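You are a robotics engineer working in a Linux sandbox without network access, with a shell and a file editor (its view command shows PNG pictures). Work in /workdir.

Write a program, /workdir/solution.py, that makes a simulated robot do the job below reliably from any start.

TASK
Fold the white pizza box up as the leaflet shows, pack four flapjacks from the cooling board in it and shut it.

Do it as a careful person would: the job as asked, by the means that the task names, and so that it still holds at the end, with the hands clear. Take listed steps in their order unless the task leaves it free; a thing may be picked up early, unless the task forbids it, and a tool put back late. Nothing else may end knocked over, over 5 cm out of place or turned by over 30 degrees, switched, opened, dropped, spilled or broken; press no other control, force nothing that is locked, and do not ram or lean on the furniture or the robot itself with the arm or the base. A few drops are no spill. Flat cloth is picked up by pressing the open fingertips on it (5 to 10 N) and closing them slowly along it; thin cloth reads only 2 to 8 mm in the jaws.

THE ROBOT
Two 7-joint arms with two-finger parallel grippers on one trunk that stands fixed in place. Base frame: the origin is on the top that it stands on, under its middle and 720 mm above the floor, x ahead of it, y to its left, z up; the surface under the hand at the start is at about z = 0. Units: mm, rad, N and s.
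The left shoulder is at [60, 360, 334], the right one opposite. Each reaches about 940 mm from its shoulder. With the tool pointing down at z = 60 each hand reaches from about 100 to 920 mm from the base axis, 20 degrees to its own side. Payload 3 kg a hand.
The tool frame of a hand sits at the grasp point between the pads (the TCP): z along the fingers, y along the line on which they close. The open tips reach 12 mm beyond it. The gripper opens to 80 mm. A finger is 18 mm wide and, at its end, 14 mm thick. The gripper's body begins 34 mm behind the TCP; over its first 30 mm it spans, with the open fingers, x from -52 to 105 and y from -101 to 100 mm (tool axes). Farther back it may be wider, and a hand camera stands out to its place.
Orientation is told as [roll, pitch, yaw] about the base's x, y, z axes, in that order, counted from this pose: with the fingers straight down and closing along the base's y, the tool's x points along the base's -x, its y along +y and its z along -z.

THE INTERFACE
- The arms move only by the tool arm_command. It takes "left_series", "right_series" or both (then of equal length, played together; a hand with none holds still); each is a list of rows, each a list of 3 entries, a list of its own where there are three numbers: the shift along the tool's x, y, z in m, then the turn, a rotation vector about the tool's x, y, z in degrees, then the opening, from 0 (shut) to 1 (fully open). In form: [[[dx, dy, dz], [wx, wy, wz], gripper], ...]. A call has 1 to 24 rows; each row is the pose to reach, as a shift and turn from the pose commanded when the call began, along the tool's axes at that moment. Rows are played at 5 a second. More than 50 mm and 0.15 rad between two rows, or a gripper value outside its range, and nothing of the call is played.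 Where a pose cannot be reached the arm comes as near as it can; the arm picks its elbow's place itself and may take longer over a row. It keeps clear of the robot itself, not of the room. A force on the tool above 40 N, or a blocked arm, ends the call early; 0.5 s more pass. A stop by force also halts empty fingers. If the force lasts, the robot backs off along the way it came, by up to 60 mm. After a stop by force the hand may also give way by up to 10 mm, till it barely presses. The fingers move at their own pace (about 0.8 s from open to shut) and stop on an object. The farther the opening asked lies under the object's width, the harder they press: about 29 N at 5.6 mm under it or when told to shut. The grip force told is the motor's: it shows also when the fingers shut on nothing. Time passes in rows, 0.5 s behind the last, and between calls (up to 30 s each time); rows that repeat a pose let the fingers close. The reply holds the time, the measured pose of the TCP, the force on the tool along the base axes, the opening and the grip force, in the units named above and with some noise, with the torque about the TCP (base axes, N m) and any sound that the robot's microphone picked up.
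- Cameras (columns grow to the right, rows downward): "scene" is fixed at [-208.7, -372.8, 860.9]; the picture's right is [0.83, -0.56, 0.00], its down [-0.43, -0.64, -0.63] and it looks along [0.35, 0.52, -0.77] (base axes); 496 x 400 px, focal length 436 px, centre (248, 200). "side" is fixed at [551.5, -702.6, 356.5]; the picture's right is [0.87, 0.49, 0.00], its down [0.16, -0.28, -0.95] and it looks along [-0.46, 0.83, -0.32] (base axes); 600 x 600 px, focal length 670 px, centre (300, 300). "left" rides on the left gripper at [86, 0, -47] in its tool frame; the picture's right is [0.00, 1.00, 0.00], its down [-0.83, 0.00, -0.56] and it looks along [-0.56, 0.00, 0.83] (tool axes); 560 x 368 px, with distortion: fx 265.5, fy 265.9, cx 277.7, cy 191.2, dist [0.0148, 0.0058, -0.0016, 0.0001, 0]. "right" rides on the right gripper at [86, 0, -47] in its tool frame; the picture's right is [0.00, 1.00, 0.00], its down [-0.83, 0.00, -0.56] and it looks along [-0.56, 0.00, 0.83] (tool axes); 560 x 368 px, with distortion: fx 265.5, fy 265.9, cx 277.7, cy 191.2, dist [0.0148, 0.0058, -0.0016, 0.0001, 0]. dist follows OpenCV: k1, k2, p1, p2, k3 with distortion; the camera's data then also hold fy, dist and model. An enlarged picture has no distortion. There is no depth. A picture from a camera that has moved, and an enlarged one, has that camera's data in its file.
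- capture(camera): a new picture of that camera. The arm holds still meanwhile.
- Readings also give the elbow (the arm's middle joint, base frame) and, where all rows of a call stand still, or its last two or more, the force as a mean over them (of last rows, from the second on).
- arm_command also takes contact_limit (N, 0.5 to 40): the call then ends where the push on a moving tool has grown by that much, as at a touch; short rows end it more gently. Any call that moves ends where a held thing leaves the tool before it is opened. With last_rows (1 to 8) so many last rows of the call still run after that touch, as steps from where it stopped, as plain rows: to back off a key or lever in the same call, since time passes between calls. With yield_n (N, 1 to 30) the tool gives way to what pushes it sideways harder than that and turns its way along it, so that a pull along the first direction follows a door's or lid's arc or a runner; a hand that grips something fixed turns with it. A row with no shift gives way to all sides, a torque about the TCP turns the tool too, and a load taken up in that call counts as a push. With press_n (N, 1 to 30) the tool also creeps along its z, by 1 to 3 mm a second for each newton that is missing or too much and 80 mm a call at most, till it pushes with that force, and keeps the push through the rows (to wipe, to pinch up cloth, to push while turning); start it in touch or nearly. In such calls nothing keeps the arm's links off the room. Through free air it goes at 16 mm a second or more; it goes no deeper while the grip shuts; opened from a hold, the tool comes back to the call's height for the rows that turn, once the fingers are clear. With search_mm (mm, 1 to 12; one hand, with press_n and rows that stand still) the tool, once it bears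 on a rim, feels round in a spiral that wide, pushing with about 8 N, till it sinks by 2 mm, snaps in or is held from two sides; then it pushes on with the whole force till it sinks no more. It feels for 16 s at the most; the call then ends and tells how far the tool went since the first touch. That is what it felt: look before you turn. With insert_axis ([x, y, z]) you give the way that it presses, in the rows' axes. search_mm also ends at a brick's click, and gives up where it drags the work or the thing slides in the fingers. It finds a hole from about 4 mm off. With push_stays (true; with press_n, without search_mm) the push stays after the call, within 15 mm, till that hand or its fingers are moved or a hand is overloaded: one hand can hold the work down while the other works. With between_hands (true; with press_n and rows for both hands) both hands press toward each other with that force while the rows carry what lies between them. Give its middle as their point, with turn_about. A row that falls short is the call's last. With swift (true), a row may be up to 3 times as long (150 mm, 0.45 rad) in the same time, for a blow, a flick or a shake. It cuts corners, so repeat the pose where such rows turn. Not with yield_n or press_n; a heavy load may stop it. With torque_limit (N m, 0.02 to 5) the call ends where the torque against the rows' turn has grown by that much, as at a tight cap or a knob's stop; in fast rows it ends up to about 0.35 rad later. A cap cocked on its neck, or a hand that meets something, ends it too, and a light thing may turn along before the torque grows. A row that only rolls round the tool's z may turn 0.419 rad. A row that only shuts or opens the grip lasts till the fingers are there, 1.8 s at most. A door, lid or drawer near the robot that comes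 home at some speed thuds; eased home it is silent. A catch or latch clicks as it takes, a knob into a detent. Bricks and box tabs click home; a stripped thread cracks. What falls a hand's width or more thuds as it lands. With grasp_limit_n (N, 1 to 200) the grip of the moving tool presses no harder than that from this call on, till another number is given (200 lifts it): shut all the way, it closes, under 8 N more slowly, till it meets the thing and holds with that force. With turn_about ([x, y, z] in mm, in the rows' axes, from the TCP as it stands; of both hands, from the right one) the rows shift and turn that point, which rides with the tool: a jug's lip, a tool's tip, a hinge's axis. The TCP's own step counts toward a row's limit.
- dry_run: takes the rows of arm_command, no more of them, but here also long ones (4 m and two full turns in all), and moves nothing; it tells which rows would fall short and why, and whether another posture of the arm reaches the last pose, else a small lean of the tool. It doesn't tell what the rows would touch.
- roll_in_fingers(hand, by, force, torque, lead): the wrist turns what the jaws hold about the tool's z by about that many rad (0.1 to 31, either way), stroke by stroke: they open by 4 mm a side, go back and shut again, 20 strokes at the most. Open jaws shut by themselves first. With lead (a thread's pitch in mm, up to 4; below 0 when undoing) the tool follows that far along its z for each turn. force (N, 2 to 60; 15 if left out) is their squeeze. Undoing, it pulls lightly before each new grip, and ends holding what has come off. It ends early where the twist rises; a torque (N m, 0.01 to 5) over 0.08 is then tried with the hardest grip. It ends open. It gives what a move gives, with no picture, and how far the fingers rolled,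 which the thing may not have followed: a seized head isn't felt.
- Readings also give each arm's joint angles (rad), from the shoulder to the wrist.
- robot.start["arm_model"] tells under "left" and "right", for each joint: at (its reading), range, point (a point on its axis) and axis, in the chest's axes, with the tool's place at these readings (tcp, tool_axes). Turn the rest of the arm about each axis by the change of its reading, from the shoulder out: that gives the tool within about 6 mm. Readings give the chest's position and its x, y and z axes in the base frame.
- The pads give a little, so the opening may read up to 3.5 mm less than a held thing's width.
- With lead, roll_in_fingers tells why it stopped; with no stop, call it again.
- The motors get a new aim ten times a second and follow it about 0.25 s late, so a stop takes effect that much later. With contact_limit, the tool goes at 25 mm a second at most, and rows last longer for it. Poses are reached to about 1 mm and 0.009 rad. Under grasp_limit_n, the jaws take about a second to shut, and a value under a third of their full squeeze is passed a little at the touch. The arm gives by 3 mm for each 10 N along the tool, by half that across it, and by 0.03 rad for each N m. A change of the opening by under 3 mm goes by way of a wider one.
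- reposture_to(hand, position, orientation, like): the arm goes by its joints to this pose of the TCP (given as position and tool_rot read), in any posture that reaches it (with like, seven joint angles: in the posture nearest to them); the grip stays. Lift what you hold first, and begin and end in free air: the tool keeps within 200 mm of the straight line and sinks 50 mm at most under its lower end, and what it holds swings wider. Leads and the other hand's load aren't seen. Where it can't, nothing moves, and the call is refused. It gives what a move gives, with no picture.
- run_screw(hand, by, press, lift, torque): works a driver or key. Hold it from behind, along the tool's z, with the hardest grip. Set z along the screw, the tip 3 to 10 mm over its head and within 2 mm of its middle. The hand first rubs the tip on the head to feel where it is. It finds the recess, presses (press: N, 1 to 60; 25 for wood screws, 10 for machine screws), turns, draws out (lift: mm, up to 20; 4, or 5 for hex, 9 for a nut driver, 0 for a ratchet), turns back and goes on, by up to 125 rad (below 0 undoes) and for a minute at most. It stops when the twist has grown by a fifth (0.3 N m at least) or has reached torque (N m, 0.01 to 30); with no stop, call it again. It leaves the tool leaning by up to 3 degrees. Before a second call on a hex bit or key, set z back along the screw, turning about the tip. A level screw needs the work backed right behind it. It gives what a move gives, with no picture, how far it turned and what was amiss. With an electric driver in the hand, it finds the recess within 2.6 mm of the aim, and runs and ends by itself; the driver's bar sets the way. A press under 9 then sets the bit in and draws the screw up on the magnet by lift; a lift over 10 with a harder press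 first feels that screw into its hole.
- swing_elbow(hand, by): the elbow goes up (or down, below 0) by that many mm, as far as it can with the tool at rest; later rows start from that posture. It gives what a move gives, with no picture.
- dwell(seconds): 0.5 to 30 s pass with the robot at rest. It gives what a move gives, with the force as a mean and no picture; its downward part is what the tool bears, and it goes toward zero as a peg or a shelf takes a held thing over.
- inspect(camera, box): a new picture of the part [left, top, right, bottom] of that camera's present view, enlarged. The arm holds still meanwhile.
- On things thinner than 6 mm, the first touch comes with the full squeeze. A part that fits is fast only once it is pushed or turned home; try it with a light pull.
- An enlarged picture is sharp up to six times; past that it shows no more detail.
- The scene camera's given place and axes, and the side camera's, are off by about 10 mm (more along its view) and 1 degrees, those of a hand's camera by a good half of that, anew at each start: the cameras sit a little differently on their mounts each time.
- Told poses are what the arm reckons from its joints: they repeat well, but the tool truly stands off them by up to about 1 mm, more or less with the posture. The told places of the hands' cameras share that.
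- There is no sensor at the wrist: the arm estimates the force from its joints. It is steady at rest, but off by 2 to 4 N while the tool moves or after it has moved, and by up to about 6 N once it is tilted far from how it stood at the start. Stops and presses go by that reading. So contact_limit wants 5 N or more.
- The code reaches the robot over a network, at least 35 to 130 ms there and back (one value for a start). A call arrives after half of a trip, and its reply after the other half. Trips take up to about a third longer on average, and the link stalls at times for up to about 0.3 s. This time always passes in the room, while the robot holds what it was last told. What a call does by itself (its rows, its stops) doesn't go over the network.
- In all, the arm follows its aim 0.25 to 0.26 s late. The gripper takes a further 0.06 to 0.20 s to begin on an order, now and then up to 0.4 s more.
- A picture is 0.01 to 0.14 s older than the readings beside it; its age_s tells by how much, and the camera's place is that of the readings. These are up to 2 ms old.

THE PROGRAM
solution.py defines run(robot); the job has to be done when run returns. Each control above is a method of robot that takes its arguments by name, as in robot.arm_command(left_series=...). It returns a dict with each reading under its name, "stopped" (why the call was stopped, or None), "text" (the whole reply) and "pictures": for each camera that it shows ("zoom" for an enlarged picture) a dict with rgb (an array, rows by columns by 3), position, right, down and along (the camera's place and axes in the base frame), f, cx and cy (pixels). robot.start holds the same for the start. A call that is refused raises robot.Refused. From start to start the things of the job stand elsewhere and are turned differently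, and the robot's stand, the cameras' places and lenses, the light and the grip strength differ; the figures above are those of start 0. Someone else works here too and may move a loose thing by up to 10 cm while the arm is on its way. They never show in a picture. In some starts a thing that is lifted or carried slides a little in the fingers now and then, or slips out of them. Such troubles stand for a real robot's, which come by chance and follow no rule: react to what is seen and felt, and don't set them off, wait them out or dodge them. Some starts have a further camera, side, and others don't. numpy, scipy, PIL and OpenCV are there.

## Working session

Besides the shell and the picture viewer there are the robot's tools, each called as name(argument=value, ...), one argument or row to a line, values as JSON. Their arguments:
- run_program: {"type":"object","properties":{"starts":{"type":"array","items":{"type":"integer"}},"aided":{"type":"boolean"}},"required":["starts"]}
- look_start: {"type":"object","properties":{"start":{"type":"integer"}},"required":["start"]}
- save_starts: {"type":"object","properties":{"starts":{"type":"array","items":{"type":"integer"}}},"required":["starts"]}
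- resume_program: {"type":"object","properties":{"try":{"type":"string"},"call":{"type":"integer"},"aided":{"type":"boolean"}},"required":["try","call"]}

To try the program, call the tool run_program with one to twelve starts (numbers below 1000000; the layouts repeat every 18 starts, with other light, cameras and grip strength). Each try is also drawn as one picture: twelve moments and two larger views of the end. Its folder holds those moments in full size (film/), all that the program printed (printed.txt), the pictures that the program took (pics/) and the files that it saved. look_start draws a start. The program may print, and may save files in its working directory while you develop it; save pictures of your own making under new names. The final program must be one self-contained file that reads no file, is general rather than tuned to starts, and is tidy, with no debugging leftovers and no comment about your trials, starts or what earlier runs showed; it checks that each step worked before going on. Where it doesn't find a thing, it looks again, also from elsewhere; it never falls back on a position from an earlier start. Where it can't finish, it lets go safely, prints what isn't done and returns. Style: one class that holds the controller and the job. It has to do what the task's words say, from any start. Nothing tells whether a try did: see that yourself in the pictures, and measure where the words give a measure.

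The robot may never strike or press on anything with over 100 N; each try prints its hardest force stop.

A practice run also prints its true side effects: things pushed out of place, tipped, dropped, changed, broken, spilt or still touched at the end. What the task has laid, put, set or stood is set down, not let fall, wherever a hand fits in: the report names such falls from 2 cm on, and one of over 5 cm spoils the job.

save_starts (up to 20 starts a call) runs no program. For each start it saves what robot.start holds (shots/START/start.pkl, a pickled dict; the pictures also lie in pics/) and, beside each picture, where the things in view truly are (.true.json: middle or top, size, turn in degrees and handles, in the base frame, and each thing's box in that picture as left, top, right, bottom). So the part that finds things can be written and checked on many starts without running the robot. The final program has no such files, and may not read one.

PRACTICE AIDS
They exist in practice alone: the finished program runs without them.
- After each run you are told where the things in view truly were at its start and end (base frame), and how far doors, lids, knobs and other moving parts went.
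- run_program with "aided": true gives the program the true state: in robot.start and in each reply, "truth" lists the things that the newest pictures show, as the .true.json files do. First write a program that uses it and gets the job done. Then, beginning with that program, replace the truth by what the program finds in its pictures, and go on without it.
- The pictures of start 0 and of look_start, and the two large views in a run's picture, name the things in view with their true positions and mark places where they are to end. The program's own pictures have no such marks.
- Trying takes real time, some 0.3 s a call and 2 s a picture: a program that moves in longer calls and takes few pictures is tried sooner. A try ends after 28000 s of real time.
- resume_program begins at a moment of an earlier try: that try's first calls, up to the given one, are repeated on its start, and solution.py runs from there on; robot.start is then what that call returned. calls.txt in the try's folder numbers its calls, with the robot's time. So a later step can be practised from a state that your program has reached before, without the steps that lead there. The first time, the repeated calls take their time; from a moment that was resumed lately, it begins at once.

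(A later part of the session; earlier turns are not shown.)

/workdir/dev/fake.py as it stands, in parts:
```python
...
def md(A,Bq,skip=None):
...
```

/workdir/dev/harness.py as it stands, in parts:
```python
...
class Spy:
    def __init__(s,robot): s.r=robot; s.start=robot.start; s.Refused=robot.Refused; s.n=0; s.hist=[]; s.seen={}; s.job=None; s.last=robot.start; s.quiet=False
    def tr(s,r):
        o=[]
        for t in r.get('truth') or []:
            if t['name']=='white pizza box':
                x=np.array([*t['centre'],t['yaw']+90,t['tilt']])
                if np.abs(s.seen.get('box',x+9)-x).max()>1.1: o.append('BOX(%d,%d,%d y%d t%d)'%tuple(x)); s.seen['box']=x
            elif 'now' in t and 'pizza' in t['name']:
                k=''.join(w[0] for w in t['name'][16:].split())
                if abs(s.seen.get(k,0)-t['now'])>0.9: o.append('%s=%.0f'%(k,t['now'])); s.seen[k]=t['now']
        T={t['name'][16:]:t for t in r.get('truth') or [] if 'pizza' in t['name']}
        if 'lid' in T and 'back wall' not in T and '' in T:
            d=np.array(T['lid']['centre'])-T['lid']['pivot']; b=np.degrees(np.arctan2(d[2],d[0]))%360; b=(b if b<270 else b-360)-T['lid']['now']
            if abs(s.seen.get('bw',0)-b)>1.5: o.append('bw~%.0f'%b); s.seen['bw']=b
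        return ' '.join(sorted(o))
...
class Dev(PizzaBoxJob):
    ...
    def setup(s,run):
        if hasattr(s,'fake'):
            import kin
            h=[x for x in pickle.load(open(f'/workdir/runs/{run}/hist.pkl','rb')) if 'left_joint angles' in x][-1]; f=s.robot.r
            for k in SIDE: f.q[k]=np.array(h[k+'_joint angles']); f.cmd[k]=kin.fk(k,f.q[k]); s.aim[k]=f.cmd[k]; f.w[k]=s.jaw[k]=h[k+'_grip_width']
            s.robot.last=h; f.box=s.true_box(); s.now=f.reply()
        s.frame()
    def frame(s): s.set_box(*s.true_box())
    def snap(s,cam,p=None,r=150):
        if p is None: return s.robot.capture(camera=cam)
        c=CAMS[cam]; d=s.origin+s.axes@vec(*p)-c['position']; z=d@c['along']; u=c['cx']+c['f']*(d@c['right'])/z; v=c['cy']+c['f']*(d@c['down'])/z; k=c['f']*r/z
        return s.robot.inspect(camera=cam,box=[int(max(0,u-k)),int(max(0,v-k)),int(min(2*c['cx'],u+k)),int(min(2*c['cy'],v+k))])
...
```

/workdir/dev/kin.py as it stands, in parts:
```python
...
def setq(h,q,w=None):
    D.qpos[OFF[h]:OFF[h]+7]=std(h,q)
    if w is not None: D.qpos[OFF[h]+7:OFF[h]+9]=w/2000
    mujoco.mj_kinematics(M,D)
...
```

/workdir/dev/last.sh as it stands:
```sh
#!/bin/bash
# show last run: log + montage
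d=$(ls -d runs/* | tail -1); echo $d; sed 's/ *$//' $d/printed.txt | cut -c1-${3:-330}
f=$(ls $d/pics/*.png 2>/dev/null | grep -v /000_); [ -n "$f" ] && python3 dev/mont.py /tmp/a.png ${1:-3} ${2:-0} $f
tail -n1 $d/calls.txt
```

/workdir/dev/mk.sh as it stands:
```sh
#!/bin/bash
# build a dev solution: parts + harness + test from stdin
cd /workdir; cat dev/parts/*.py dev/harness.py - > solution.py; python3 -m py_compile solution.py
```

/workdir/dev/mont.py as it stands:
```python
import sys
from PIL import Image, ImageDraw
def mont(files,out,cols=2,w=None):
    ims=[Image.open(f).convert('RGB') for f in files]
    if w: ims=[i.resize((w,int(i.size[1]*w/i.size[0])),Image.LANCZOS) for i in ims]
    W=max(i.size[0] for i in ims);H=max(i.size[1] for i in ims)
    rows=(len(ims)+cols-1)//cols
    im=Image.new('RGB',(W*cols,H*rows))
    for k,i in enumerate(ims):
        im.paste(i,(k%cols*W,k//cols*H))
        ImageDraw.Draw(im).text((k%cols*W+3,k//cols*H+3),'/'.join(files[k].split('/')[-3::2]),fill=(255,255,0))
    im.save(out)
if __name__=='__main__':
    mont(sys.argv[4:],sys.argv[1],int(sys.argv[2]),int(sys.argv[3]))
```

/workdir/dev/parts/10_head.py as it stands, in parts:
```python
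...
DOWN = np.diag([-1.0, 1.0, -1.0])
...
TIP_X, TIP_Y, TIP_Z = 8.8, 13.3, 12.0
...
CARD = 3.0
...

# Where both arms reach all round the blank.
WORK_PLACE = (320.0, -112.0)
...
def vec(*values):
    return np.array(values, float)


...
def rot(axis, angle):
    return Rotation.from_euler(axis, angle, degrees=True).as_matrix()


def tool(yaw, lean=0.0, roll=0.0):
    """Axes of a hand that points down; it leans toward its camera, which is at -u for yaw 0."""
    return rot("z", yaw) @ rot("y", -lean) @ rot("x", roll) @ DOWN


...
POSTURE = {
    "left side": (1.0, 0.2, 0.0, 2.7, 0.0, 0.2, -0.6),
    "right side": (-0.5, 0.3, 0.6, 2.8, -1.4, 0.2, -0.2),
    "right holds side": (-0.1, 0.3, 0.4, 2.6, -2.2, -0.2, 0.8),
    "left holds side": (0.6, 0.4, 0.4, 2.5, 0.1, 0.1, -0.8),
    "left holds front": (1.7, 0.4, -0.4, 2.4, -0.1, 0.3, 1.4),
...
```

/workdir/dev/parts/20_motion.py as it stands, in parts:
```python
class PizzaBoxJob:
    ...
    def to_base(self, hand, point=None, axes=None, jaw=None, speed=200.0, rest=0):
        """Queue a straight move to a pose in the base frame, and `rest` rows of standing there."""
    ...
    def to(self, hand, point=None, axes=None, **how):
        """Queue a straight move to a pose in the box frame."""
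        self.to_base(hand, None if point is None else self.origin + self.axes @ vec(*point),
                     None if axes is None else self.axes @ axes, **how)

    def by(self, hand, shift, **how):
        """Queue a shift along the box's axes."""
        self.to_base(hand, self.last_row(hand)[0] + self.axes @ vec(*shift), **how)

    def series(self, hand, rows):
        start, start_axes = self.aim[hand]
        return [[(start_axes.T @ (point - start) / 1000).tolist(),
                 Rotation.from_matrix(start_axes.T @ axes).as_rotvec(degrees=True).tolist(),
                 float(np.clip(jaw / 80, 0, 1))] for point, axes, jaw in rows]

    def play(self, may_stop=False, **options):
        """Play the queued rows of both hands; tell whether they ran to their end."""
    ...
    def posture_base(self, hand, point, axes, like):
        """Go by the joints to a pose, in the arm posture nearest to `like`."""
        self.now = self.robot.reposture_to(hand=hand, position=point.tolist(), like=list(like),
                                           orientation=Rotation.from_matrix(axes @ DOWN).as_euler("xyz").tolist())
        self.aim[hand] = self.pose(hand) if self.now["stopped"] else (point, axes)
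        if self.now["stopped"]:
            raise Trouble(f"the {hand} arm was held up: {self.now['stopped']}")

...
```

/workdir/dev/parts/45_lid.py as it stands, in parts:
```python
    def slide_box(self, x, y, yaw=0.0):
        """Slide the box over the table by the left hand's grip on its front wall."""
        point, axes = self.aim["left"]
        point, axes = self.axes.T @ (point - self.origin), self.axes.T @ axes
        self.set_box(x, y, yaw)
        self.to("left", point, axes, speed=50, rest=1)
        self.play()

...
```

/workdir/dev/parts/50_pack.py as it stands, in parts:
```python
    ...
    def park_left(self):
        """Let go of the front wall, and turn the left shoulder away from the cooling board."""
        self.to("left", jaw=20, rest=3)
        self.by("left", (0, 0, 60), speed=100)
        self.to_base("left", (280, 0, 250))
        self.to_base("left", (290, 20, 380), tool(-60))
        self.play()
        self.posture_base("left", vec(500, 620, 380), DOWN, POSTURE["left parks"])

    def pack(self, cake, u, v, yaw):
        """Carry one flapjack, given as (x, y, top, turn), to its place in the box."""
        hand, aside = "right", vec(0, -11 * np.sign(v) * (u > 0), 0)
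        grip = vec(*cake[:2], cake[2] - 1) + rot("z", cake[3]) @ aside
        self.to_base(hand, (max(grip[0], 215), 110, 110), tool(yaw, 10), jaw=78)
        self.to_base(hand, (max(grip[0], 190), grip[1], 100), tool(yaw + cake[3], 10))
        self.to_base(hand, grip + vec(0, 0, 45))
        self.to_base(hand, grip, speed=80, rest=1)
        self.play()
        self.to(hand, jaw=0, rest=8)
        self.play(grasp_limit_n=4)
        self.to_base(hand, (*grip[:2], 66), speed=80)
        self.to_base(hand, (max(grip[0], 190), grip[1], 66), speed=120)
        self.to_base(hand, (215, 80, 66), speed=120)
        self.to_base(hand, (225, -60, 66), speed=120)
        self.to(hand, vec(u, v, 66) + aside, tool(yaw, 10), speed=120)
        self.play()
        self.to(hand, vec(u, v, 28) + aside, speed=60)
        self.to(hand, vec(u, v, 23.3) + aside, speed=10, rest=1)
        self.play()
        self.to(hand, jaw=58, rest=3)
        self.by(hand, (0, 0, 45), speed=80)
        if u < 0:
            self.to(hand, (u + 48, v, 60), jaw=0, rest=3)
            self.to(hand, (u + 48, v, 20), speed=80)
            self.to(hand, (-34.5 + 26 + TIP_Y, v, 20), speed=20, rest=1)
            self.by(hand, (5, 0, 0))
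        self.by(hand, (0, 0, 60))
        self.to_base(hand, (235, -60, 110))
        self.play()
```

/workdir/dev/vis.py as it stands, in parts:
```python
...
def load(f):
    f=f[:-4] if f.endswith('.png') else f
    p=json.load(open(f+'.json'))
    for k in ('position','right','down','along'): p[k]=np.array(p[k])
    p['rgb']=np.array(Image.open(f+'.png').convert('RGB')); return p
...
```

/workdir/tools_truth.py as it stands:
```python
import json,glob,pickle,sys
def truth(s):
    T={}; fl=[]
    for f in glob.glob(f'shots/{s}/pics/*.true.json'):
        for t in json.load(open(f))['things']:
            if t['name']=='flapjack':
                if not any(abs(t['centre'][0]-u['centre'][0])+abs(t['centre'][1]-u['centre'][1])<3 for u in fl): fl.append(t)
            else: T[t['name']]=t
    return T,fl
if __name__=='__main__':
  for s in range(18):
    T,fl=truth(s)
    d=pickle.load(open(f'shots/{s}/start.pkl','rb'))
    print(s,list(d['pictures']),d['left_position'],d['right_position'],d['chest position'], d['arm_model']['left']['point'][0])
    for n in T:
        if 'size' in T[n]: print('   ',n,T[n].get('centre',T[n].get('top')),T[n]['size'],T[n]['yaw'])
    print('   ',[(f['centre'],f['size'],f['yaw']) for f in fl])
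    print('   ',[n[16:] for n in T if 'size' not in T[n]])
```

```bash
cd /workdir/dev; python3 - <<'E'
s=open('parts/50_pack.py').read()
s=s.replace('''        self.to_base("left", (290, 20, 380), tool(-60))
''','''        self.to_base("left", (400, 0, 380), tool(-45))
        self.to_base("left", (520, 300, 400))
        self.to_base("left", (500, 620, 400), DOWN)
''').replace("vec(500, 620, 380)","vec(500, 620, 400)")
s=s.replace("(215, 80, 66)","(230, 70, 66)").replace("(225, -60, 66)","(320, -50, 66)").replace("(235, -60, 110)","(320, -50, 110)")
open('parts/50_pack.py','w').write(s)
E
./mk.sh <<'E'
def test(j):
    j.setup('049_start14'); j.jaw['left']=0
    j.by('right',(-60,0,70)); j.play()
    j.slide_box(370,-145,0)
    j.park_left()
    j.to_base('right',(350,-50,260)); j.play()
    j.posture_base('right',vec(260,30,200),tool(90,10),POSTURE['right packs'])
    j.snap('right')
    j.pack((202,134,29,7),-19,-26,90)
    j.pack((202,226,29,-1),-19,26,90)
    j.pack((98,226,29,6),36,26,90)
    j.to_base('right',(270,-30,200)); j.play()
    j.posture_base('right',vec(270,-30,200),tool(-90,10),POSTURE['right packs turned'])
    j.pack((98,134,29,3),36,-26,-90)
    j.snap('scene')
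E
python3 fake.py 2 14 | cut -c1-150
```

```text
   1 test 585 r  arms 99   | world 39 right_hand w_frame | j4 0.55  [-1.69  0.64  2.03  2.49 -0.73  1.04 -0.4 ]
   3 slide_box 378 l  arms 86 left_l6b right_hand | world 54 left_hand w_table | j4 0.69  [ 1.04  0.53  0.06  2.29 -0.08  0.33 -0.41]
   8 park_left 485 l  arms 82 left_l6b right_hand | world 54 left_hand w_table | j4 0.45  [ 0.62 -0.35 -0.23  2.27 -0.08  1.21 -0.35]
  11 park_left 485 l  arms 99   | world 90 left_hand w_wall | j4 0.78  [ 0.22 -0.2  -0.7   2.06 -0.14  1.24 -0.43]
  14 park_left 486 l POST arms 99   | world 82 left_t2 w_leaflet | j3 0.49  [ 1.78  0.22 -2.38  2.06  0.16  1.24 -0.66]
  16 test 588 r  arms 99   | world 99   | j4 0.46  [-1.4   0.44  2.24  2.56 -0.53  0.92  0.  ]
  19 test 589 r POST arms 99   | world 88 right_hand w_leaflet | j4 0.38  [-0.89  0.42  1.88  2.66 -0.61  0.55 -0.07]
  22 pack 496 r  arms 99   | world 29 right_hand w_cakes | j4 0.40  [ 0.57  0.63  0.55  2.32 -1.01  0.24  0.3 ]
  24 pack 498 r  arms 99   | world 29 right_hand w_cakes | j4 0.72  [ 0.57  0.63  0.55  2.32 -1.01  0.24  0.3 ]
  29 pack 504 r  arms 99   | world 30 right_hand w_leaflet | j4 0.18  [-0.64  0.3   0.89  2.86 -0.82  0.08 -0.52]
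  31 pack 507 r  arms 99   | world 54 right_hand w_table | j4 0.20  [-0.02  0.39  0.25  2.76 -1.09 -0.09 -0.27]
  36 pack 517 r  arms 99   | world 51 right_hand w_table | j4 0.17  [-0.21  0.46  0.41  2.69 -1.08  0.01 -0.33]
  38 pack 517 r  arms 99   | world 81 right_hand w_table | j4 0.23  [-0.58  0.27  1.26  2.76 -0.57  0.22 -0.36]
  41 pack 496 r  arms 51 left_l0 right_hand | world 29 right_hand w_cakes | j4 0.31  [ 0.7   0.77  0.56  2.03 -0.89  0.39  0.37]
  44 pack 498 r  arms 51 left_l0 right_hand | world 29 right_hand w_cakes | j2 0.96  [ 0.7   0.77  0.56  2.03 -0.89  0.39  0.37]
  49 pack 504 r  arms 51 left_l0 right_hand | world 34 right_hand w_leaflet | j4 0.26  [-0.41  0.33  0.82  2.77 -0.83  0.11 -0.37]
  51 pack 507 r  arms 99   | world 54 right_hand w_table | j4 0.28  [ 0.03  0.44  0.35  2.68 -1.1  -0.02 -0.13]
  56 pack 517 r  arms 99   | world 51 right_hand w_table | j4 0.26  [-0.1   0.49  0.45  2.62 -1.04  0.04 -0.23]
  58 pack 517 r  arms 99   | world 81 right_hand w_table | j4 0.27  [-0.58  0.27  1.26  2.76 -0.58  0.22 -0.36]
  61 pack 496 r  arms 29 left_l0 right_bbox | world 29 right_hand w_cakes | j4 0.31  [ 0.83  0.73  0.57  2.12 -0.98  0.36  0.5 ]
  64 pack 498 r  arms 29 left_l0 right_bbox | world 29 right_hand w_cakes | j4 0.92  [ 0.83  0.73  0.57  2.12 -0.98  0.36  0.5 ]
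  69 pack 504 r  arms 29 left_l0 right_bbox | world 30 right_hand w_leaflet | j4 0.34  [-0.38  0.4   0.83  2.69 -0.81  0.17 -0.41]
  70 pack 504 r  arms 99   | world 97 right_hand w_table | j4 0.36  [-0.5   0.42  0.84  2.66 -0.79  0.2  -0.51]
  72 pack 507 r  arms 99   | world 54 right_hand w_table | j4 0.39  [-0.23  0.51  0.54  2.59 -0.97  0.11 -0.36]
  75 pack 517 r  arms 99   | world 54 right_hand w_table | j4 0.27  [-0.55  0.24  1.25  2.77 -0.47  0.2  -0.43]
  77 test 594 r  arms 99   | world 99   | j4 0.23  [-1.29  0.48  2.14  2.8  -0.58  0.54 -0.2 ]
  80 test 595 r POST arms 99   | world 99   | j4 0.24  [-0.85  0.55  1.87  2.58 -0.7   1.05 -3.15]
  83 pack 496 r  arms 25 left_l0 right_cam | world 29 right_hand w_cakes | j4 0.50  [ 0.58  0.81  0.88  2.15 -0.92  0.85 -2.65]
  85 pack 498 r  arms 25 left_l0 right_cam | world 29 right_hand w_cakes | j4 0.89  [ 0.58  0.81  0.88  2.15 -0.92  0.85 -2.65]
  91 pack 504 r  arms 25 left_l0 right_cam | world 21 right_hand w_leaflet | j7 0.19  [-0.48  0.38  0.92  2.58 -0.92  0.6  -3.46]
  93 pack 507 r  arms 99   | world 54 right_hand w_table | j7 0.23  [-0.35  0.52  0.76  2.53 -1.11  0.58 -3.31]
  96 pack 517 r  arms 99   | world 54 right_hand w_table | j7 0.05  [-0.44  0.36  1.26  2.58 -0.73  0.73 -3.27]
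time 96
```

resume_program(
  try="049_start14",
  call=165,
  aided=true,
)

```text
start 14: the program ran to its end; ended at 441 s after 13 calls; force stops 1, the hardest at 40 N; side effects: flapjack is still touched; picture: runs/050_start14/film.png
truly, at the start (base frame, mm): white pizza box middle [148.0, -130.0, 2.0], turned -84.0 degrees; flapjack middle [98.0, 226.0, 19.0], turned -84.0 degrees; white pizza box inside top [150.0, -129.0, 3.0], turned -84.0 degrees; flapjack middle [202.0, 134.0, 19.0], turned -83.0 degrees; flapjack middle [98.0, 134.0, 19.0], turned -87.0 degrees; flapjack middle [202.0, 226.0, 19.0], turned -91.0 degrees; leaflet middle [466.0, 284.0, 133.0], turned -88.0 degrees; white pizza box lid flap middle [434.0, -99.0, 2.0], turned to 0.0 degrees (shut 90.0, open 0.0); white pizza box left lid wing middle [337.0, -22.0, 2.0], turned to 0.0 degrees (shut 90.0, open 0.0); white pizza box lid middle [343.0, -108.0, 2.0], turned to 0.0 degrees (shut 90.0, open 0.0)
truly, at the end (base frame, mm): white pizza box middle [370.0, -150.0, 1.0], turned -89.0 degrees; flapjack middle [348.0, -171.0, 13.0], turned -90.0 degrees; white pizza box inside top [371.0, -150.0, 3.0], turned -89.0 degrees; flapjack middle [202.0, 226.0, 19.0], turned -91.0 degrees; flapjack middle [98.0, 134.0, 19.0], turned -87.0 degrees; flapjack middle [98.0, 226.0, 19.0], turned -84.0 degrees; white pizza box right side middle [371.0, -227.0, 21.0], turned to 88.4 degrees (shut 90.0, open 0.0); white pizza box right back ear middle [453.0, -204.0, 21.0], turned to 78.8 degrees (shut 90.0, open 0.0); white pizza box back wall middle [469.0, -148.0, 8.0], turned to 20.2 degrees (shut 90.0, open 0.0); white pizza box left back ear middle [450.0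, -93.0, 21.0], turned to 81.1 degrees (shut 90.0, open 0.0); white pizza box left side middle [369.0, -73.0, 21.0], turned to 88.4 degrees (shut 90.0, open 0.0); white pizza box inner wall middle [295.0, -151.0, 22.0], turned to 100.3 degrees (shut 90.0, open 0.0); white pizza box wall top middle [291.0, -151.0, 40.0], turned to 78.4 degrees (shut 90.0, open 0.0); white pizza box front wall middle [288.0, -151.0, 21.0], turned to 89.3 degrees (shut 90.0, open 0.0); white pizza box left front ear middle [291.0, -97.0, 21.0], turned to 89.5 degrees (shut 90.0, open 0.0); white pizza box lid middle [533.0, -147.0, 76.0], turned to 32.6 degrees (shut 90.0, open 0.0)
truly, parts that move: white pizza box lid flap turns from 90 (shut) to 0 (open) degrees: 0 at the start, -5.7 to 101.9 on the way, 47.7 at the end; white pizza box left lid wing turns from 90 (shut) to 0 (open) degrees: 0 at the start, 0 to 99.1 on the way, 55.2 at the end; white pizza box lid turns from 90 (shut) to 0 (open) degrees: 0 at the start, 0 to 45.5 on the way, 32.6 at the end; white pizza box left front ear turns from 90 (shut) to 0 (open) degrees: 89.5 at the start, 89.5 to 89.5 on the way, 89.5 at the end; white pizza box front wall turns from 90 (shut) to 0 (open) degrees: 89.9 at the start, 89.3 to 90 on the way, 89.3 at the end; white pizza box inner wall turns from 90 (shut) to 0 (open) degrees: 99.8 at the start, 99.8 to 100.6 on the way, 100.3 at the end; white pizza box wall top turns from 90 (shut) to 0 (open) degrees: 80.8 at the start, 78.4 to 80.8 on the way, 78.4 at the end; white pizza box left side turns from 90 (shut) to 0 (open) degrees: 88.5 at the start, 88.4 to 88.5 on the way, 88.4 at the end
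```

```bash
cd /workdir; dev/last.sh; python3 dev/mont.py /tmp/a.png 3 0 runs/050_start14/pics/*_right.png runs/050_start14/film/11*.png
```

```text
runs/050_start14
1 test  t406 R[180.7 -20.9 278. ] F[1 0 1] w30.6 BOX(321,-161,2 y-20 t0) bw=19 fw=90 iw=100 lf=48 lfe=90 ls=88 rbe=79 rlw=56 rs=88 wt=80
2 slide_box  t407 L[-78.1  42.   21.1] F[2 1 2] w9.4 BOX(370,-146,2 y0 t0)
3 park_left  t413 L[110.4 345.6 392.2] F[1 0 1] w20.2 l=32 llw=55 wt=78
4 park_left  t416 L[130.6 765.6 399.5] F[ 1 -1  1] w20.2
5 park_left repo t420 L[129.9 765.1 400.3] F[ 1 -1  0] w20.2
6 test  t421 R[-19.6  96.  260.3] F[ 0 -2  1] w30.6
7 test repo t423 R[-110.3  175.6  199.8] F[ 0 -1  1] w30.6
8 snap capt t0
9 pack  t426 R[-167.8  279.1   27.7] F[0 0 0] w78.1
10 pack  t430 R[-167.5  279.1   27.7] F[ 1  0 -1] w50.4
11 pack  t435 R[-19.3 -26.2  66.2] F[ 0 -1  0] w50.0 BOX(372,-150,2 y1 t0)
12 pack  t437 R[-19.3 -25.6  24.9] F[ 0 -1  4] w50.4
13 pack  t441 R[ 29.2 -26.3  37.2] F[ 1 -1  2] w35.3 BOX(370,-150,1 y1 t0) bw=20 stopped in row 16 (right hand): the force on the tool passed its limit at 40 N (the readings are from after the stop); the commanded pose is now the measured one
Traceback (most recent call last):
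  File "solution.py", line 517, in pack
    self.play()
    ~~~~~~~~~^^
  File "solution.py", line 167, in play
    raise Trouble(f"the {' and '.join(parts)} hand was held up: {stop}")
<run_path>.Trouble: the right hand was held up: stopped in row 16 (right hand): the force on the tool passed its limit at 40 N (the readings are from after the stop); the commanded pose is now the measured one

178 441.3 s arm_command
```

View /tmp/a.png

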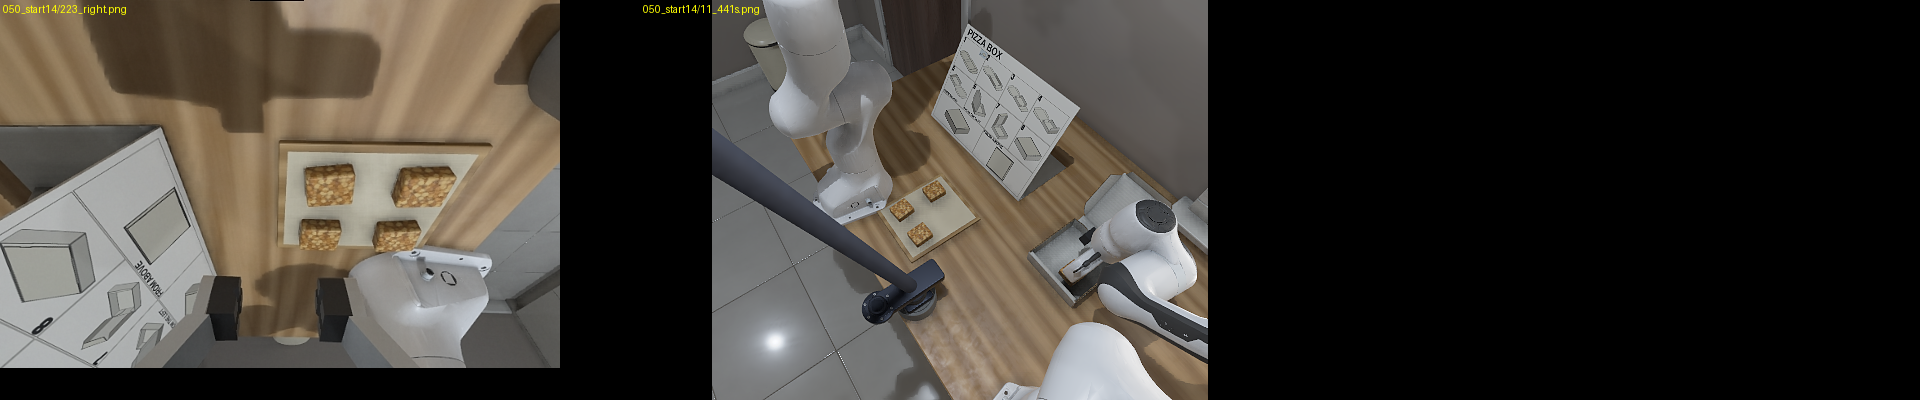

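```bash
cd /workdir; python3 - <<'E'
import pickle
H=pickle.load(open('/workdir/runs/050_start14/hist.pkl','rb'))
for i,h in enumerate(H[8:],9):
    print(i,h['right_position'],h['right_grip_force'],[(t['centre'],t['yaw'],t['tilt'],t['foot_top_z']) for t in h['truth'] if t['name']=='flapjack'][:1])
print(H[9]['text'])
E
```

```text
9 [202.2, 134.1, 27.7] 0.1 [([98.0, 226.0, 19.0], -84.0, 0, [8.0, 29.0])]
10 [202.5, 134.1, 27.7] 4.4 [([98.0, 226.0, 19.0], -84.0, 0, [8.0, 29.0])]
11 [350.7, -171.2, 66.2] 5.0 [([350.0, -171.0, 51.0], -90.0, 1, [40.0, 62.0])]
12 [350.7, -170.6, 24.9] 4.4 [([350.0, -171.0, 13.0], -90.0, 0, [3.0, 24.0])]
13 [399.2, -171.3, 37.2] 0.0 [([348.0, -171.0, 13.0], -90.0, 0, [3.0, 24.0])]
clock: 430.3
left_position: [500.0, 620.0, 400.1]
left_tool_rot: [0.0, 0.001, -0.002]
left_ft_force: [0.1, 2.0, 1.7]
left_mean force: [-0.21, 2.21, 1.04]
left_torque: [-0.24, -0.04, 0.12]
left_grip_width: 20.2
left_grip_force: 0.1
left_joint angles: [1.663, 0.244, -2.271, 2.061, 0.195, 1.246, -0.689]
left_elbow: [121.0, 330.0, 654.1]
right_position: [202.5, 134.1, 27.7]
right_tool_rot: [-0.003, -0.174, 1.691]
right_ft_force: [0.4, 0.2, -0.8]
right_mean force: [0.63, -0.08, -0.51]
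right_torque: [0.08, 0.12, 0.18]
right_grip_width: 50.4
right_grip_force: 4.4
right_joint angles: [-0.068, 1.302, 1.199, 2.265, -1.693, 0.963, 0.51]
right_elbow: [377.0, -305.0, 389.1]
right joints allow a turn about the tool's z of: [1.571, -4.014]
chest position: [-0.0, 0.0, 334.1]
chest axes: [[1.0, 0.0, 0.0], [0.0, 1.0, 0.0], [0.0, 0.0, 1.0]]
```

```bash
cd /workdir/dev; python3 - <<'E'
s=open('parts/50_pack.py').read()
a=s.index('    def pack(')
s=s[:a]+'''    def pack(self, cake, u, v, yaw):
        """Carry one flapjack, given as (x, y, foot, turn), to its place in the box."""
        hand, aside = "right", vec(0, -11 * np.sign(v) * (u > 0), 0)
        grip = vec(*cake[:2], cake[2] + GRIP_Z) + rot("z", cake[3]) @ aside
        self.to_base(hand, (max(grip[0], 215), 110, 110), tool(yaw, 10), jaw=78)
        self.to_base(hand, (max(grip[0], 190), grip[1], 100), tool(yaw + cake[3], 10))
        self.to_base(hand, grip + vec(0, 0, 45))
        self.to_base(hand, grip, speed=80, rest=1)
        self.play()
        self.to(hand, jaw=0)
        self.play(grasp_limit_n=4.5)
        low, high = GRIP_Z + 38, GRIP_Z + 48
        self.to_base(hand, (*grip[:2], low), speed=60, rest=1)
        self.play()
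        self.to_base(hand, (max(grip[0], 190), grip[1], low), speed=120)
        self.to_base(hand, (230, 70, low), speed=120)
        self.play()
        self.to(hand, (0, 125, high), tool(yaw, 10), speed=120)
        self.play()
        self.to(hand, vec(u, v, high) + aside, speed=80)
        self.play()
        self.to(hand, vec(u, v, CARD + GRIP_Z + 12) + aside, speed=60)
        self.to(hand, vec(u, v, CARD + GRIP_Z + 0.8) + aside, speed=12, rest=1)
        self.play()
        self.to(hand, jaw=58)
        self.play()
        self.by(hand, (0, 0, 45), speed=80)
        if u < 0:
            self.to(hand, (u + 48, v, 60))
            self.play()
            self.to(hand, jaw=0)
            self.play(grasp_limit_n=200)
            self.to(hand, (u + 48, v, 20), speed=80)
            self.to(hand, (-34.5 + 26 + TIP_Y, v, 20), speed=20, rest=1)
            self.by(hand, (5, 0, 0))
        self.by(hand, (0, 0, 60))
        self.to_base(hand, (320, -50, 110))
        self.play()

'''
open('parts/50_pack.py','w').write(s)
s=open('parts/10_head.py').read()
s=s.replace("# Where both","GRIP_Z = 17.0\n\n# Where both"); open('parts/10_head.py','w').write(s)
s=open('harness.py').read()
s=s.replace("        T={t['name'][16:]:t for t","""        for t in r.get('truth') or []:
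            if t['name']=='flapjack':
                k=(*t['centre'],t['yaw'],t['tilt'])
                if not any(np.abs(np.subtract(k,q)).max()<1.1 for q in s.cakes):
                    s.cakes.append(k); j=s.job; o.append('cake(%d,%d,%d y%d t%d)'%(*(j.axes.T@(vec(*t['centre'])-j.origin)).round(),t['yaw']+90-j.yaw,t['tilt']))
        T={t['name'][16:]:t for t""").replace("s.seen={};","s.seen={}; s.cakes=[];")
open('harness.py','w').write(s)
E
./mk.sh <<'E'
def test(j):
    j.frame(); j.jaw['left']=20
    j.pack((202,134,8,7),-19,-26,90)
    j.pack((202,226,8,-1),-19,26,90)
    j.pack((98,226,8,6),36,26,90)
    j.to_base('right',(270,-30,200)); j.play()
    j.posture_base('right',vec(270,-30,200),tool(-90,10),POSTURE['right packs turned'])
    j.pack((98,134,8,3),36,-26,-90)
    j.to('right',(0,-20,200)); j.play()
    j.snap('right')
E
```

```text
(no output)
```

resume_program(
  try="050_start14",
  call=172,
  aided=true,
)

```text
start 14: the program ran to its end; ended at 499 s after 34 calls; force stops 0; side effects: none; picture: runs/051_start14/film.png
truly, at the start (base frame, mm): white pizza box middle [148.0, -130.0, 2.0], turned -84.0 degrees; flapjack middle [98.0, 226.0, 19.0], turned -84.0 degrees; white pizza box inside top [150.0, -129.0, 3.0], turned -84.0 degrees; flapjack middle [202.0, 134.0, 19.0], turned -83.0 degrees; flapjack middle [98.0, 134.0, 19.0], turned -87.0 degrees; flapjack middle [202.0, 226.0, 19.0], turned -91.0 degrees; leaflet middle [466.0, 284.0, 133.0], turned -88.0 degrees; white pizza box lid flap middle [434.0, -99.0, 2.0], turned to 0.0 degrees (shut 90.0, open 0.0); white pizza box left lid wing middle [337.0, -22.0, 2.0], turned to 0.0 degrees (shut 90.0, open 0.0); white pizza box lid middle [343.0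, -108.0, 2.0], turned to 0.0 degrees (shut 90.0, open 0.0)
truly, at the end (base frame, mm): white pizza box middle [370.0, -146.0, 2.0], turned -90.0 degrees; flapjack middle [336.0, -172.0, 14.0], turned -88.0 degrees; white pizza box inside top [372.0, -146.0, 3.0], turned -90.0 degrees; flapjack middle [336.0, -120.0, 14.0], turned -90.0 degrees; flapjack middle [406.0, -117.0, 14.0], turned -90.0 degrees; flapjack middle [98.0, 134.0, 19.0], turned -87.0 degrees; cooling board middle [150.0, 180.0, 4.0], turned -90.0 degrees; white pizza box left front ear middle [292.0, -92.0, 21.0], turned to 89.5 degrees (shut 90.0, open 0.0); white pizza box left side middle [370.0, -69.0, 21.0], turned to 88.4 degrees (shut 90.0, open 0.0); white pizza box wall top middle [291.0, -146.0, 40.0], turned to 78.4 degrees (shut 90.0, open 0.0); white pizza box front wall middle [288.0, -146.0, 21.0], turned to 89.3 degrees (shut 90.0, open 0.0); white pizza box inner wall middle [295.0, -146.0, 22.0], turned to 100.3 degrees (shut 90.0, open 0.0); leaflet middle [466.0, 284.0, 133.0], turned -88.0 degrees; white pizza box left back ear middle [452.0, -91.0, 21.0], turned to 81.1 degrees (shut 90.0, open 0.0); white pizza box right side middle [370.0, -223.0, 21.0], turned to 88.4 degrees (shut 90.0, open 0.0)
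truly, parts that move: white pizza box lid flap turns from 90 (shut) to 0 (open) degrees: 0 at the start, 0 to 47.7 on the way, 47.7 at the end; white pizza box left lid wing turns from 90 (shut) to 0 (open) degrees: 0 at the start, 0 to 55.2 on the way, 55.2 at the end; white pizza box lid turns from 90 (shut) to 0 (open) degrees: 0 at the start, 0 to 32 on the way, 32 at the end; white pizza box left front ear turns from 90 (shut) to 0 (open) degrees: 89.5 at the start, 89.5 to 89.5 on the way, 89.5 at the end; white pizza box front wall turns from 90 (shut) to 0 (open) degrees: 89.8 at the start, 89.3 to 89.8 on the way, 89.3 at the end; white pizza box inner wall turns from 90 (shut) to 0 (open) degrees: 100.5 at the start, 100.3 to 100.6 on the way, 100.3 at the end; white pizza box wall top turns from 90 (shut) to 0 (open) degrees: 80.1 at the start, 78.4 to 80.1 on the way, 78.4 at the end; white pizza box left side turns from 90 (shut) to 0 (open) degrees: 88.4 at the start, 88.4 to 88.4 on the way, 88.4 at the end
```

```bash
cd /workdir; dev/last.sh
```

```text
runs/051_start14
1 pack  t426 R[-168.4  279.8   25.3] F[1 0 0] w78.1 BOX(370,-146,2 y0 t0) bw=20 cake(-168,280,19 y7 t0) cake(-168,372,19 y-1 t0) cake(-272,280,19 y3 t0) cake(-272,372,19 y6 t0) fw=89 iw=100 lbe=81 lfe=90 llw=55 ls=88 wt=78
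2 pack  t429 R[-168.5  279.9   25.1] F[1 0 0] w50.4
3 pack  t430 R[-168.6  279.2   55.2] F[ 0 -1  0] w50.0 cake(-169,279,48 y7 t0)
4 pack  t431 R[-140.7  215.9   55.8] F[ 0  1 -1] w50.0 cake(-141,216,49 y7 t0) rs=88
5 pack  t433 R[  0.5 125.3  65.3] F[-1  0  0] w50.0 cake(0,125,59 y0 t0) rbe=79
6 pack  t436 R[-17.3 -25.5  65.7] F[0 0 0] w50.0 cake(-18,-25,59 y0 t0) rlw=56
7 pack  t438 R[-17.8 -25.6  20.9] F[ 0 -1  0] w50.0 cake(-18,-25,14 y0 t0) l=32
8 pack  t439 R[-17.8 -25.6  20.9] F[ 0 -1  0] w58.3
9 pack  t441 R[ 30.6 -25.1  60.6] F[ 0 -1  0] w58.3
10 pack  t442 R[ 30.5 -25.2  60.6] F[ 0 -1  0] w0.0
11 pack  t446 R[-50.5  96.4 110.5] F[-1  0  1] w0.0 cake(-34,-26,14 y2 t0)
12 pack  t450 R[-169.4  371.8   25.8] F[ 1 -1  2] w78.5
13 pack  t452 R[-169.2  371.7   25.7] F[ 1 -1  1] w50.4 cake(-170,372,19 y-1 t0)
14 pack  t454 R[-168.8  370.9   55.8] F[ 0 -1  0] w50.4 cake(-170,371,49 y-1 t0)
15 pack  t456 R[-140.1  215.1   55.8] F[-1  0  0] w50.4 cake(-141,215,49 y-1 t0)
16 pack  t458 R[  0.5 125.6  65.8] F[0 0 1] w50.4
17 pack  t460 R[-18.5  26.8  65.1] F[1 0 0] w50.4 cake(-19,27,58 y0 t0)
18 pack  t462 R[-17.6  26.2  21.5] F[0 0 1] w50.4 cake(-18,27,14 y0 t0)
19 pack  t463 R[-17.7  26.2  21.5] F[-1  0  1] w58.3
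20 pack  t465 R[30.  26.3 60.5] F[ 0 -1  1] w58.3
21 pack  t466 R[29.9 26.2 60.6] F[-1 -1  1] w0.0
22 pack  t470 R[-49.7  95.8 110.2] F[ 1 -1  0] w0.0 cake(-34,26,14 y0 t0)
23 pack  t474 R[-271.4  359.9   25.8] F[-1 -1  1] w78.1
24 pack  t477 R[-271.5  359.8   25.3] F[ 0 -2  1] w50.8 cake(-274,372,19 y6 t0)
25 pack  t478 R[-271.8  359.9   55.3] F[0 0 0] w50.8 cake(-274,372,49 y6 t0)
26 pack  t481 R[-140.2  215.4   55.8] F[ 0  0 -1] w50.8 cake(-142,228,49 y6 t0)
27 pack  t483 R[  0.6 125.1  65.1] F[ 0 -2 -1] w50.8 cake(0,138,58 y0 t0)
28 pack  t485 R[36.9 15.6 65.5] F[ 1 -2 -1] w50.8 cake(36,28,59 y0 t0)
29 pack  t488 R[36.8 16.4 21.1] F[0 0 1] w50.8 cake(36,29,14 y0 t0)
30 pack  t488 R[36.8 16.4 21.1] F[0 0 1] w57.6
31 pack  t491 R[-50.   96.3 110.7] F[0 0 0] w57.6
32 test  t492 R[-99.6 115.2 200.2] F[ 0 -1  0] w57.6
33 test repo t496 R[-100.   116.3  200.1] F[0 0 1] w57.6
34 pack  t499 R[-251.2  290.9   76.6] F[1 1 1] w77.4  right hand OOR: row 10 (row 10: the arm would meet the robot's body; short by 23.0 mm and 0.0 rad)
Traceback (most recent call last):
  File "solution.py", line 498, in pack
    self.play()
    ~~~~~~~~~^^
  File "solution.py", line 169, in play
    raise Trouble(f"the {' and '.join(parts)} hand was held up: {stop}")
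<run_path>.Trouble: the right hand was held up: out of reach

206 499.1 s arm_command
```

```bash
cd /workdir/dev; cat > s.py <<'E'
from scan import *
import sys
H=pickle.load(open('/workdir/runs/%s/hist.pkl'%sys.argv[1],'rb'))
for i in map(int,sys.argv[2:]):
    h=H[i-1]
    for k in OFF: setq(k,h[k+'_joint angles'],h[k+'_grip_width'])
    print(i,h['right_position'],h['right_joint angles'],h['left_joint angles'],md(G['left'],G['right']),md(G['right'],G['w'][1:4]),md(G['right'],G['w'],skipw),md(G['left'],G['w'],skipw))
E
cp s.py clr.py; python3 clr.py 051_start14 23 32 33 34; python3 mont.py /tmp/a.png 2 0 ../runs/051_start14/film/11*.png; grep -n "" ../runs/051_start14/calls.txt | tail -4
```

```text
23 [98.6, 213.9, 25.8] [0.377, 1.159, 1.08, 2.07, -1.532, 0.822, 0.695] [1.67, 0.243, -2.276, 2.063, 0.19, 1.243, -0.682] (31, 'left_l0', 'right_bbox') (40, 'right_l5c', 'w_bracket') (26, 'right_hand', 'w_cakes') (99, '', '')
32 [270.4, -30.8, 200.2] [-1.014, 0.822, 1.84, 2.745, -1.038, 0.813, 0.105] [1.667, 0.243, -2.274, 2.063, 0.192, 1.243, -0.682] (99, '', '') (99, '', '') (99, '', '') (99, '', '')
33 [270.0, -29.7, 200.1] [-0.614, 1.251, 1.761, 2.508, -1.176, 1.59, -2.817] [1.667, 0.244, -2.274, 2.063, 0.192, 1.243, -0.684] (99, '', '') (99, '', '') (99, '', '') (99, '', '')
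34 [118.8, 144.9, 76.6] [0.195, 1.312, 1.368, 2.124, -1.346, 1.41, -2.51] [1.665, 0.244, -2.272, 2.063, 0.192, 1.243, -0.684] (34, 'left_l0', 'right_cam') (72, 'right_bbox', 'w_bracket') (72, 'right_bbox', 'w_bracket') (99, '', '')
203:203 490.6 s arm_command
204:204 491.8 s arm_command
205:205 496.5 s reposture_to
206:206 499.1 s arm_command
```

View /tmp/a.png

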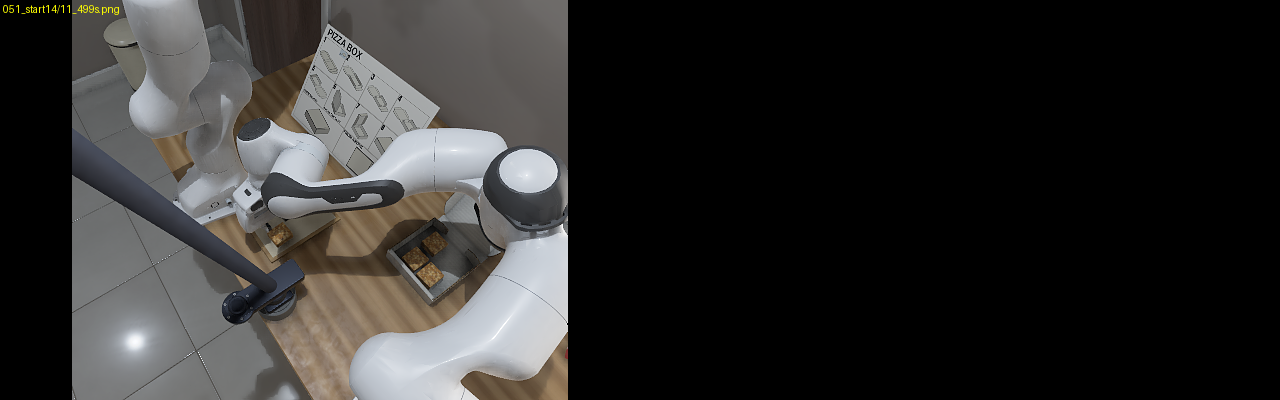

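```bash
cd /workdir/dev; ./mk.sh <<'E'
def test(j):
    j.frame(); j.jaw['left']=20
    first=True
    for yaw in (90,-90):
        j.robot.quiet=False
        if yaw<0: j.posture_base('right',vec(270,-30,200),tool(-90,10),POSTURE['right packs turned'])
        j.to_base('right',(220,90,130),tool(yaw,5),jaw=76); j.play(); j.robot.quiet=True
        for p in [(48,123),(48,134),(48,145),(98,123),(98,134),(98,145),(152,134),(48,180),(48,215),(48,226),(98,226),(152,226),(152,280)]:
            if yaw<0 and p[1]>150: continue
            o=[]
            for lean in (-20,-10,0,10,18):
                x=''
                for d in (-7,7):
                    R=tool(yaw+d,lean)
                    r=j.robot.dry_run(right_series=j.series('right',[(vec(190,p[1],100),R,76),(vec(*p,62),R,76),(vec(*p,25),R,76)]))
                    if first: print({k:v for k,v in r.items() if k not in('truth','pictures')}); first=False
                    m=re.findall(r'short by ([\d.]+)',r['text'])
                    x+='%3d'%max([0]+[float(a) for a in m])
                o.append(x)
            print(yaw,p,' |'.join(o))
    print(r['text'])
E
```

```text
(no output)
```

resume_program(
  try="051_start14",
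  call=204,
  aided=true,
)

```text
start 14: the program ran to its end; ended at 518 s after 203 calls; force stops 0; side effects: none; picture: runs/052_start14/film.png
truly, at the start (base frame, mm): white pizza box middle [148.0, -130.0, 2.0], turned -84.0 degrees; flapjack middle [98.0, 226.0, 19.0], turned -84.0 degrees; white pizza box inside top [150.0, -129.0, 3.0], turned -84.0 degrees; flapjack middle [202.0, 134.0, 19.0], turned -83.0 degrees; flapjack middle [98.0, 134.0, 19.0], turned -87.0 degrees; flapjack middle [202.0, 226.0, 19.0], turned -91.0 degrees; leaflet middle [466.0, 284.0, 133.0], turned -88.0 degrees; white pizza box lid flap middle [434.0, -99.0, 2.0], turned to 0.0 degrees (shut 90.0, open 0.0); white pizza box left lid wing middle [337.0, -22.0, 2.0], turned to 0.0 degrees (shut 90.0, open 0.0); white pizza box lid middle [343.0, -108.0, 2.0], turned to 0.0 degrees (shut 90.0, open 0.0)
truly, at the end (base frame, mm): white pizza box middle [370.0, -146.0, 2.0], turned -90.0 degrees; flapjack middle [336.0, -172.0, 14.0], turned -88.0 degrees; white pizza box inside top [372.0, -146.0, 3.0], turned -90.0 degrees; flapjack middle [336.0, -120.0, 14.0], turned -90.0 degrees; flapjack middle [98.0, 134.0, 19.0], turned -87.0 degrees; flapjack middle [96.0, 226.0, 19.0], turned -84.0 degrees; cooling board middle [150.0, 180.0, 4.0], turned -90.0 degrees; white pizza box left front ear middle [292.0, -92.0, 21.0], turned to 89.5 degrees (shut 90.0, open 0.0); white pizza box left side middle [370.0, -69.0, 21.0], turned to 88.4 degrees (shut 90.0, open 0.0); white pizza box wall top middle [291.0, -146.0, 40.0], turned to 78.4 degrees (shut 90.0, open 0.0); white pizza box front wall middle [288.0, -146.0, 21.0], turned to 89.3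 degrees (shut 90.0, open 0.0); white pizza box inner wall middle [295.0, -146.0, 22.0], turned to 100.3 degrees (shut 90.0, open 0.0); leaflet middle [466.0, 284.0, 133.0], turned -88.0 degrees; white pizza box left back ear middle [452.0, -91.0, 21.0], turned to 81.1 degrees (shut 90.0, open 0.0); white pizza box left lid wing middle [528.0, -66.0, 84.0], turned to 55.2 degrees (shut 90.0, open 0.0); white pizza box right side middle [370.0, -223.0, 21.0], turned to 88.4 degrees (shut 90.0, open 0.0)
truly, parts that move: white pizza box lid flap turns from 90 (shut) to 0 (open) degrees: 0 at the start, 0 to 0 on the way, 0 at the end; white pizza box left lid wing turns from 90 (shut) to 0 (open) degrees: 0 at the start, 0 to 55.2 on the way, 55.2 at the end; white pizza box lid turns from 90 (shut) to 0 (open) degrees: 0 at the start, 0 to 32 on the way, 32 at the end; white pizza box left side turns from 90 (shut) to 0 (open) degrees: 88.4 at the start, 88.4 to 88.4 on the way, 88.4 at the end; white pizza box wall top turns from 90 (shut) to 0 (open) degrees: 78.4 at the start, 78.4 to 78.4 on the way, 78.4 at the end; white pizza box inner wall turns from 90 (shut) to 0 (open) degrees: 100.3 at the start, 100.3 to 100.3 on the way, 100.3 at the end; white pizza box front wall turns from 90 (shut) to 0 (open) degrees: 89.3 at the start, 89.3 to 89.3 on the way, 89.3 at the end; white pizza box left back ear turns from 90 (shut) to 0 (open) degrees: 81.2 at the start, 81.1 to 81.2 on the way, 81.1 at the end
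```

```bash
cd /workdir; dev/last.sh 3 0 900
```

```text
runs/052_start14
1 test  t494 R[-149.9  236.2  131. ] F[0 0 0] w75.6 BOX(370,-146,2 y0 t0) bw=20 cake(-272,280,19 y3 t0) cake(-274,372,19 y6 t0) cake(-34,-26,14 y2 t0) cake(-34,26,14 y0 t0) fw=89 iw=100 lbe=81 llw=55 ls=88 rs=88 wt=78
{'stopped': None, 'text': 'every row is in reach', 'every row is in reach': ''}
90 (48, 123)   0  0 |  0  0 | 12  0 | 34  0 | 12  8
90 (48, 134)   0  0 |  0  0 |  0  0 | 32  0 |  8  0
90 (48, 145)   0  0 |  0  0 |  0  0 |  0  0 | 37  0
90 (98, 123)   0  0 |  0  0 |  0  0 |  0  0 |  0  0
90 (98, 134)   0  0 |  0  0 |  0  0 |  0  0 |  0  0
90 (98, 145)   0  0 |  0  0 |  0  0 |  0  0 |  0  0
90 (152, 134)   0  0 |  0  0 |  0  0 |  0  0 |  0  0
90 (48, 180)   3  9 |  0  0 |  0  0 |  0  0 |  0  0
90 (48, 215)  23 28 |144  6 | 77 81 | 54 37 |  0  0
90 (48, 226)  30 34 |  9 13 | 95103 | 83 86 | 66 61
90 (98, 226)  30 34 |  9 13 | 45 53 | 33 36 | 16  9
90 (152, 226)  30 34 |  9 13 |  0  0 |  0  0 |  0  0
90 (152, 280)  69 71 | 50 53 | 43 29 | 37 18 | 32 12
132 test repo t510 R[-99.7 115.9 200.4] F[ 0 -1  2] w75.6 rbe=79
133 test  t512 R[-150.2  235.9  129.6] F[ 0 -1  2] w75.6
-90 (48, 123)   0  0 |  0  0 |  0  0 |  0  0 |  0  0
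-90 (48, 134)   0  0 |  0  0 |  0  0 |  0  0 | 37 47
-90 (48, 145)   0  0 |  0  0 |  0  0 | 55 77 | 66 92
-90 (98, 123)   0  0 |  0  0 |  0  0 |  0  0 |  0  0
-90 (98, 134)   0  0 |  0  0 |  0  0 |  0  0 |  0  0
-90 (98, 145)   0  0 |  0  0 |  0  0 |  3 26 | 16 42
-90 (152, 134)   0  0 |  0  0 |  0  0 |  0  0 |  0  0
every row is in reach

407 517.5 s dry_run
```

```bash
cd /workdir/dev; ./mk.sh <<'E'
def test(j):
    j.frame(); j.jaw['left']=20
    j.to_base('right',(200,130,100),tool(90,10),jaw=76); j.play(); j.robot.quiet=True
    for x in (0,48,98,125,152):
        o=[]
        for lean in (0,10,17,24):
            s=''
            for z in (25,48):
                R=tool(90,lean)
                rows=[(vec(x,180,z),R,76)]+[(vec(x,y,z),R,76) for y in range(195,262,3)]
                r=j.robot.dry_run(right_series=j.series('right',rows))
                m=re.search(r'row (\d+)',r['text'])
                s+=' %3d%s'%(rows[int(m.group(1))-1][0][1]-3 if m else 999,'b' if 'body' in r['text'] else 'a' if 'arm' in r['text'] else ' ')
                if m: t=r['text']
            o.append(s)
        print(x,' |'.join(o))
    print(t)
E
cd ..; python3 - <<'E'
from tools_truth import *
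for s in range(18):
    T,fl=truth(s); print(s,sorted((int(f['centre'][0]),int(f['centre'][1]),int(f['yaw']+90)) for f in fl))
E
```

```text
0 [(98, 134, 3), (98, 226, 6), (202, 134, 7), (202, 226, -1)]
1 [(98, 134, 3), (98, 226, 6), (202, 134, 7), (202, 226, -1)]
2 [(98, 134, 3), (98, 226, 6), (202, 134, 7), (202, 226, -1)]
3 [(48, 134, 3), (48, 226, 6), (152, 134, 7), (152, 226, -1)]
4 [(98, 134, 3), (98, 226, 6), (202, 134, 7), (202, 226, -1)]
5 [(98, 134, 3), (98, 226, 6), (202, 134, 7), (202, 226, -1)]
6 [(98, 134, 3), (98, 226, 6), (202, 134, 7), (202, 226, -1)]
7 [(98, 134, 3), (98, 226, 6), (202, 134, 7), (202, 226, -1)]
8 [(98, 134, 3), (98, 226, 6), (202, 134, 7), (202, 226, -1)]
9 [(98, 134, 3), (98, 226, 6), (202, 134, 7), (202, 226, -1)]
10 [(98, 134, 3), (98, 226, 6), (202, 134, 7), (202, 226, -1)]
11 [(98, 134, 3), (98, 226, 6), (202, 134, 7), (202, 226, -1)]
12 [(98, 134, 3), (98, 226, 6), (202, 134, 7), (202, 226, -1)]
13 [(98, 134, 3), (98, 226, 6), (202, 134, 7), (202, 226, -1)]
14 [(98, 134, 3), (98, 226, 6), (202, 134, 7), (202, 226, -1)]
15 [(98, 135, 3), (98, 227, 6), (202, 134, 7), (202, 226, -1)]
16 [(48, 134, 3), (48, 226, 6), (152, 134, 7), (152, 226, -1)]
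17 [(98, 134, 3), (98, 226, 6), (202, 134, 7), (202, 226, -1)]
```

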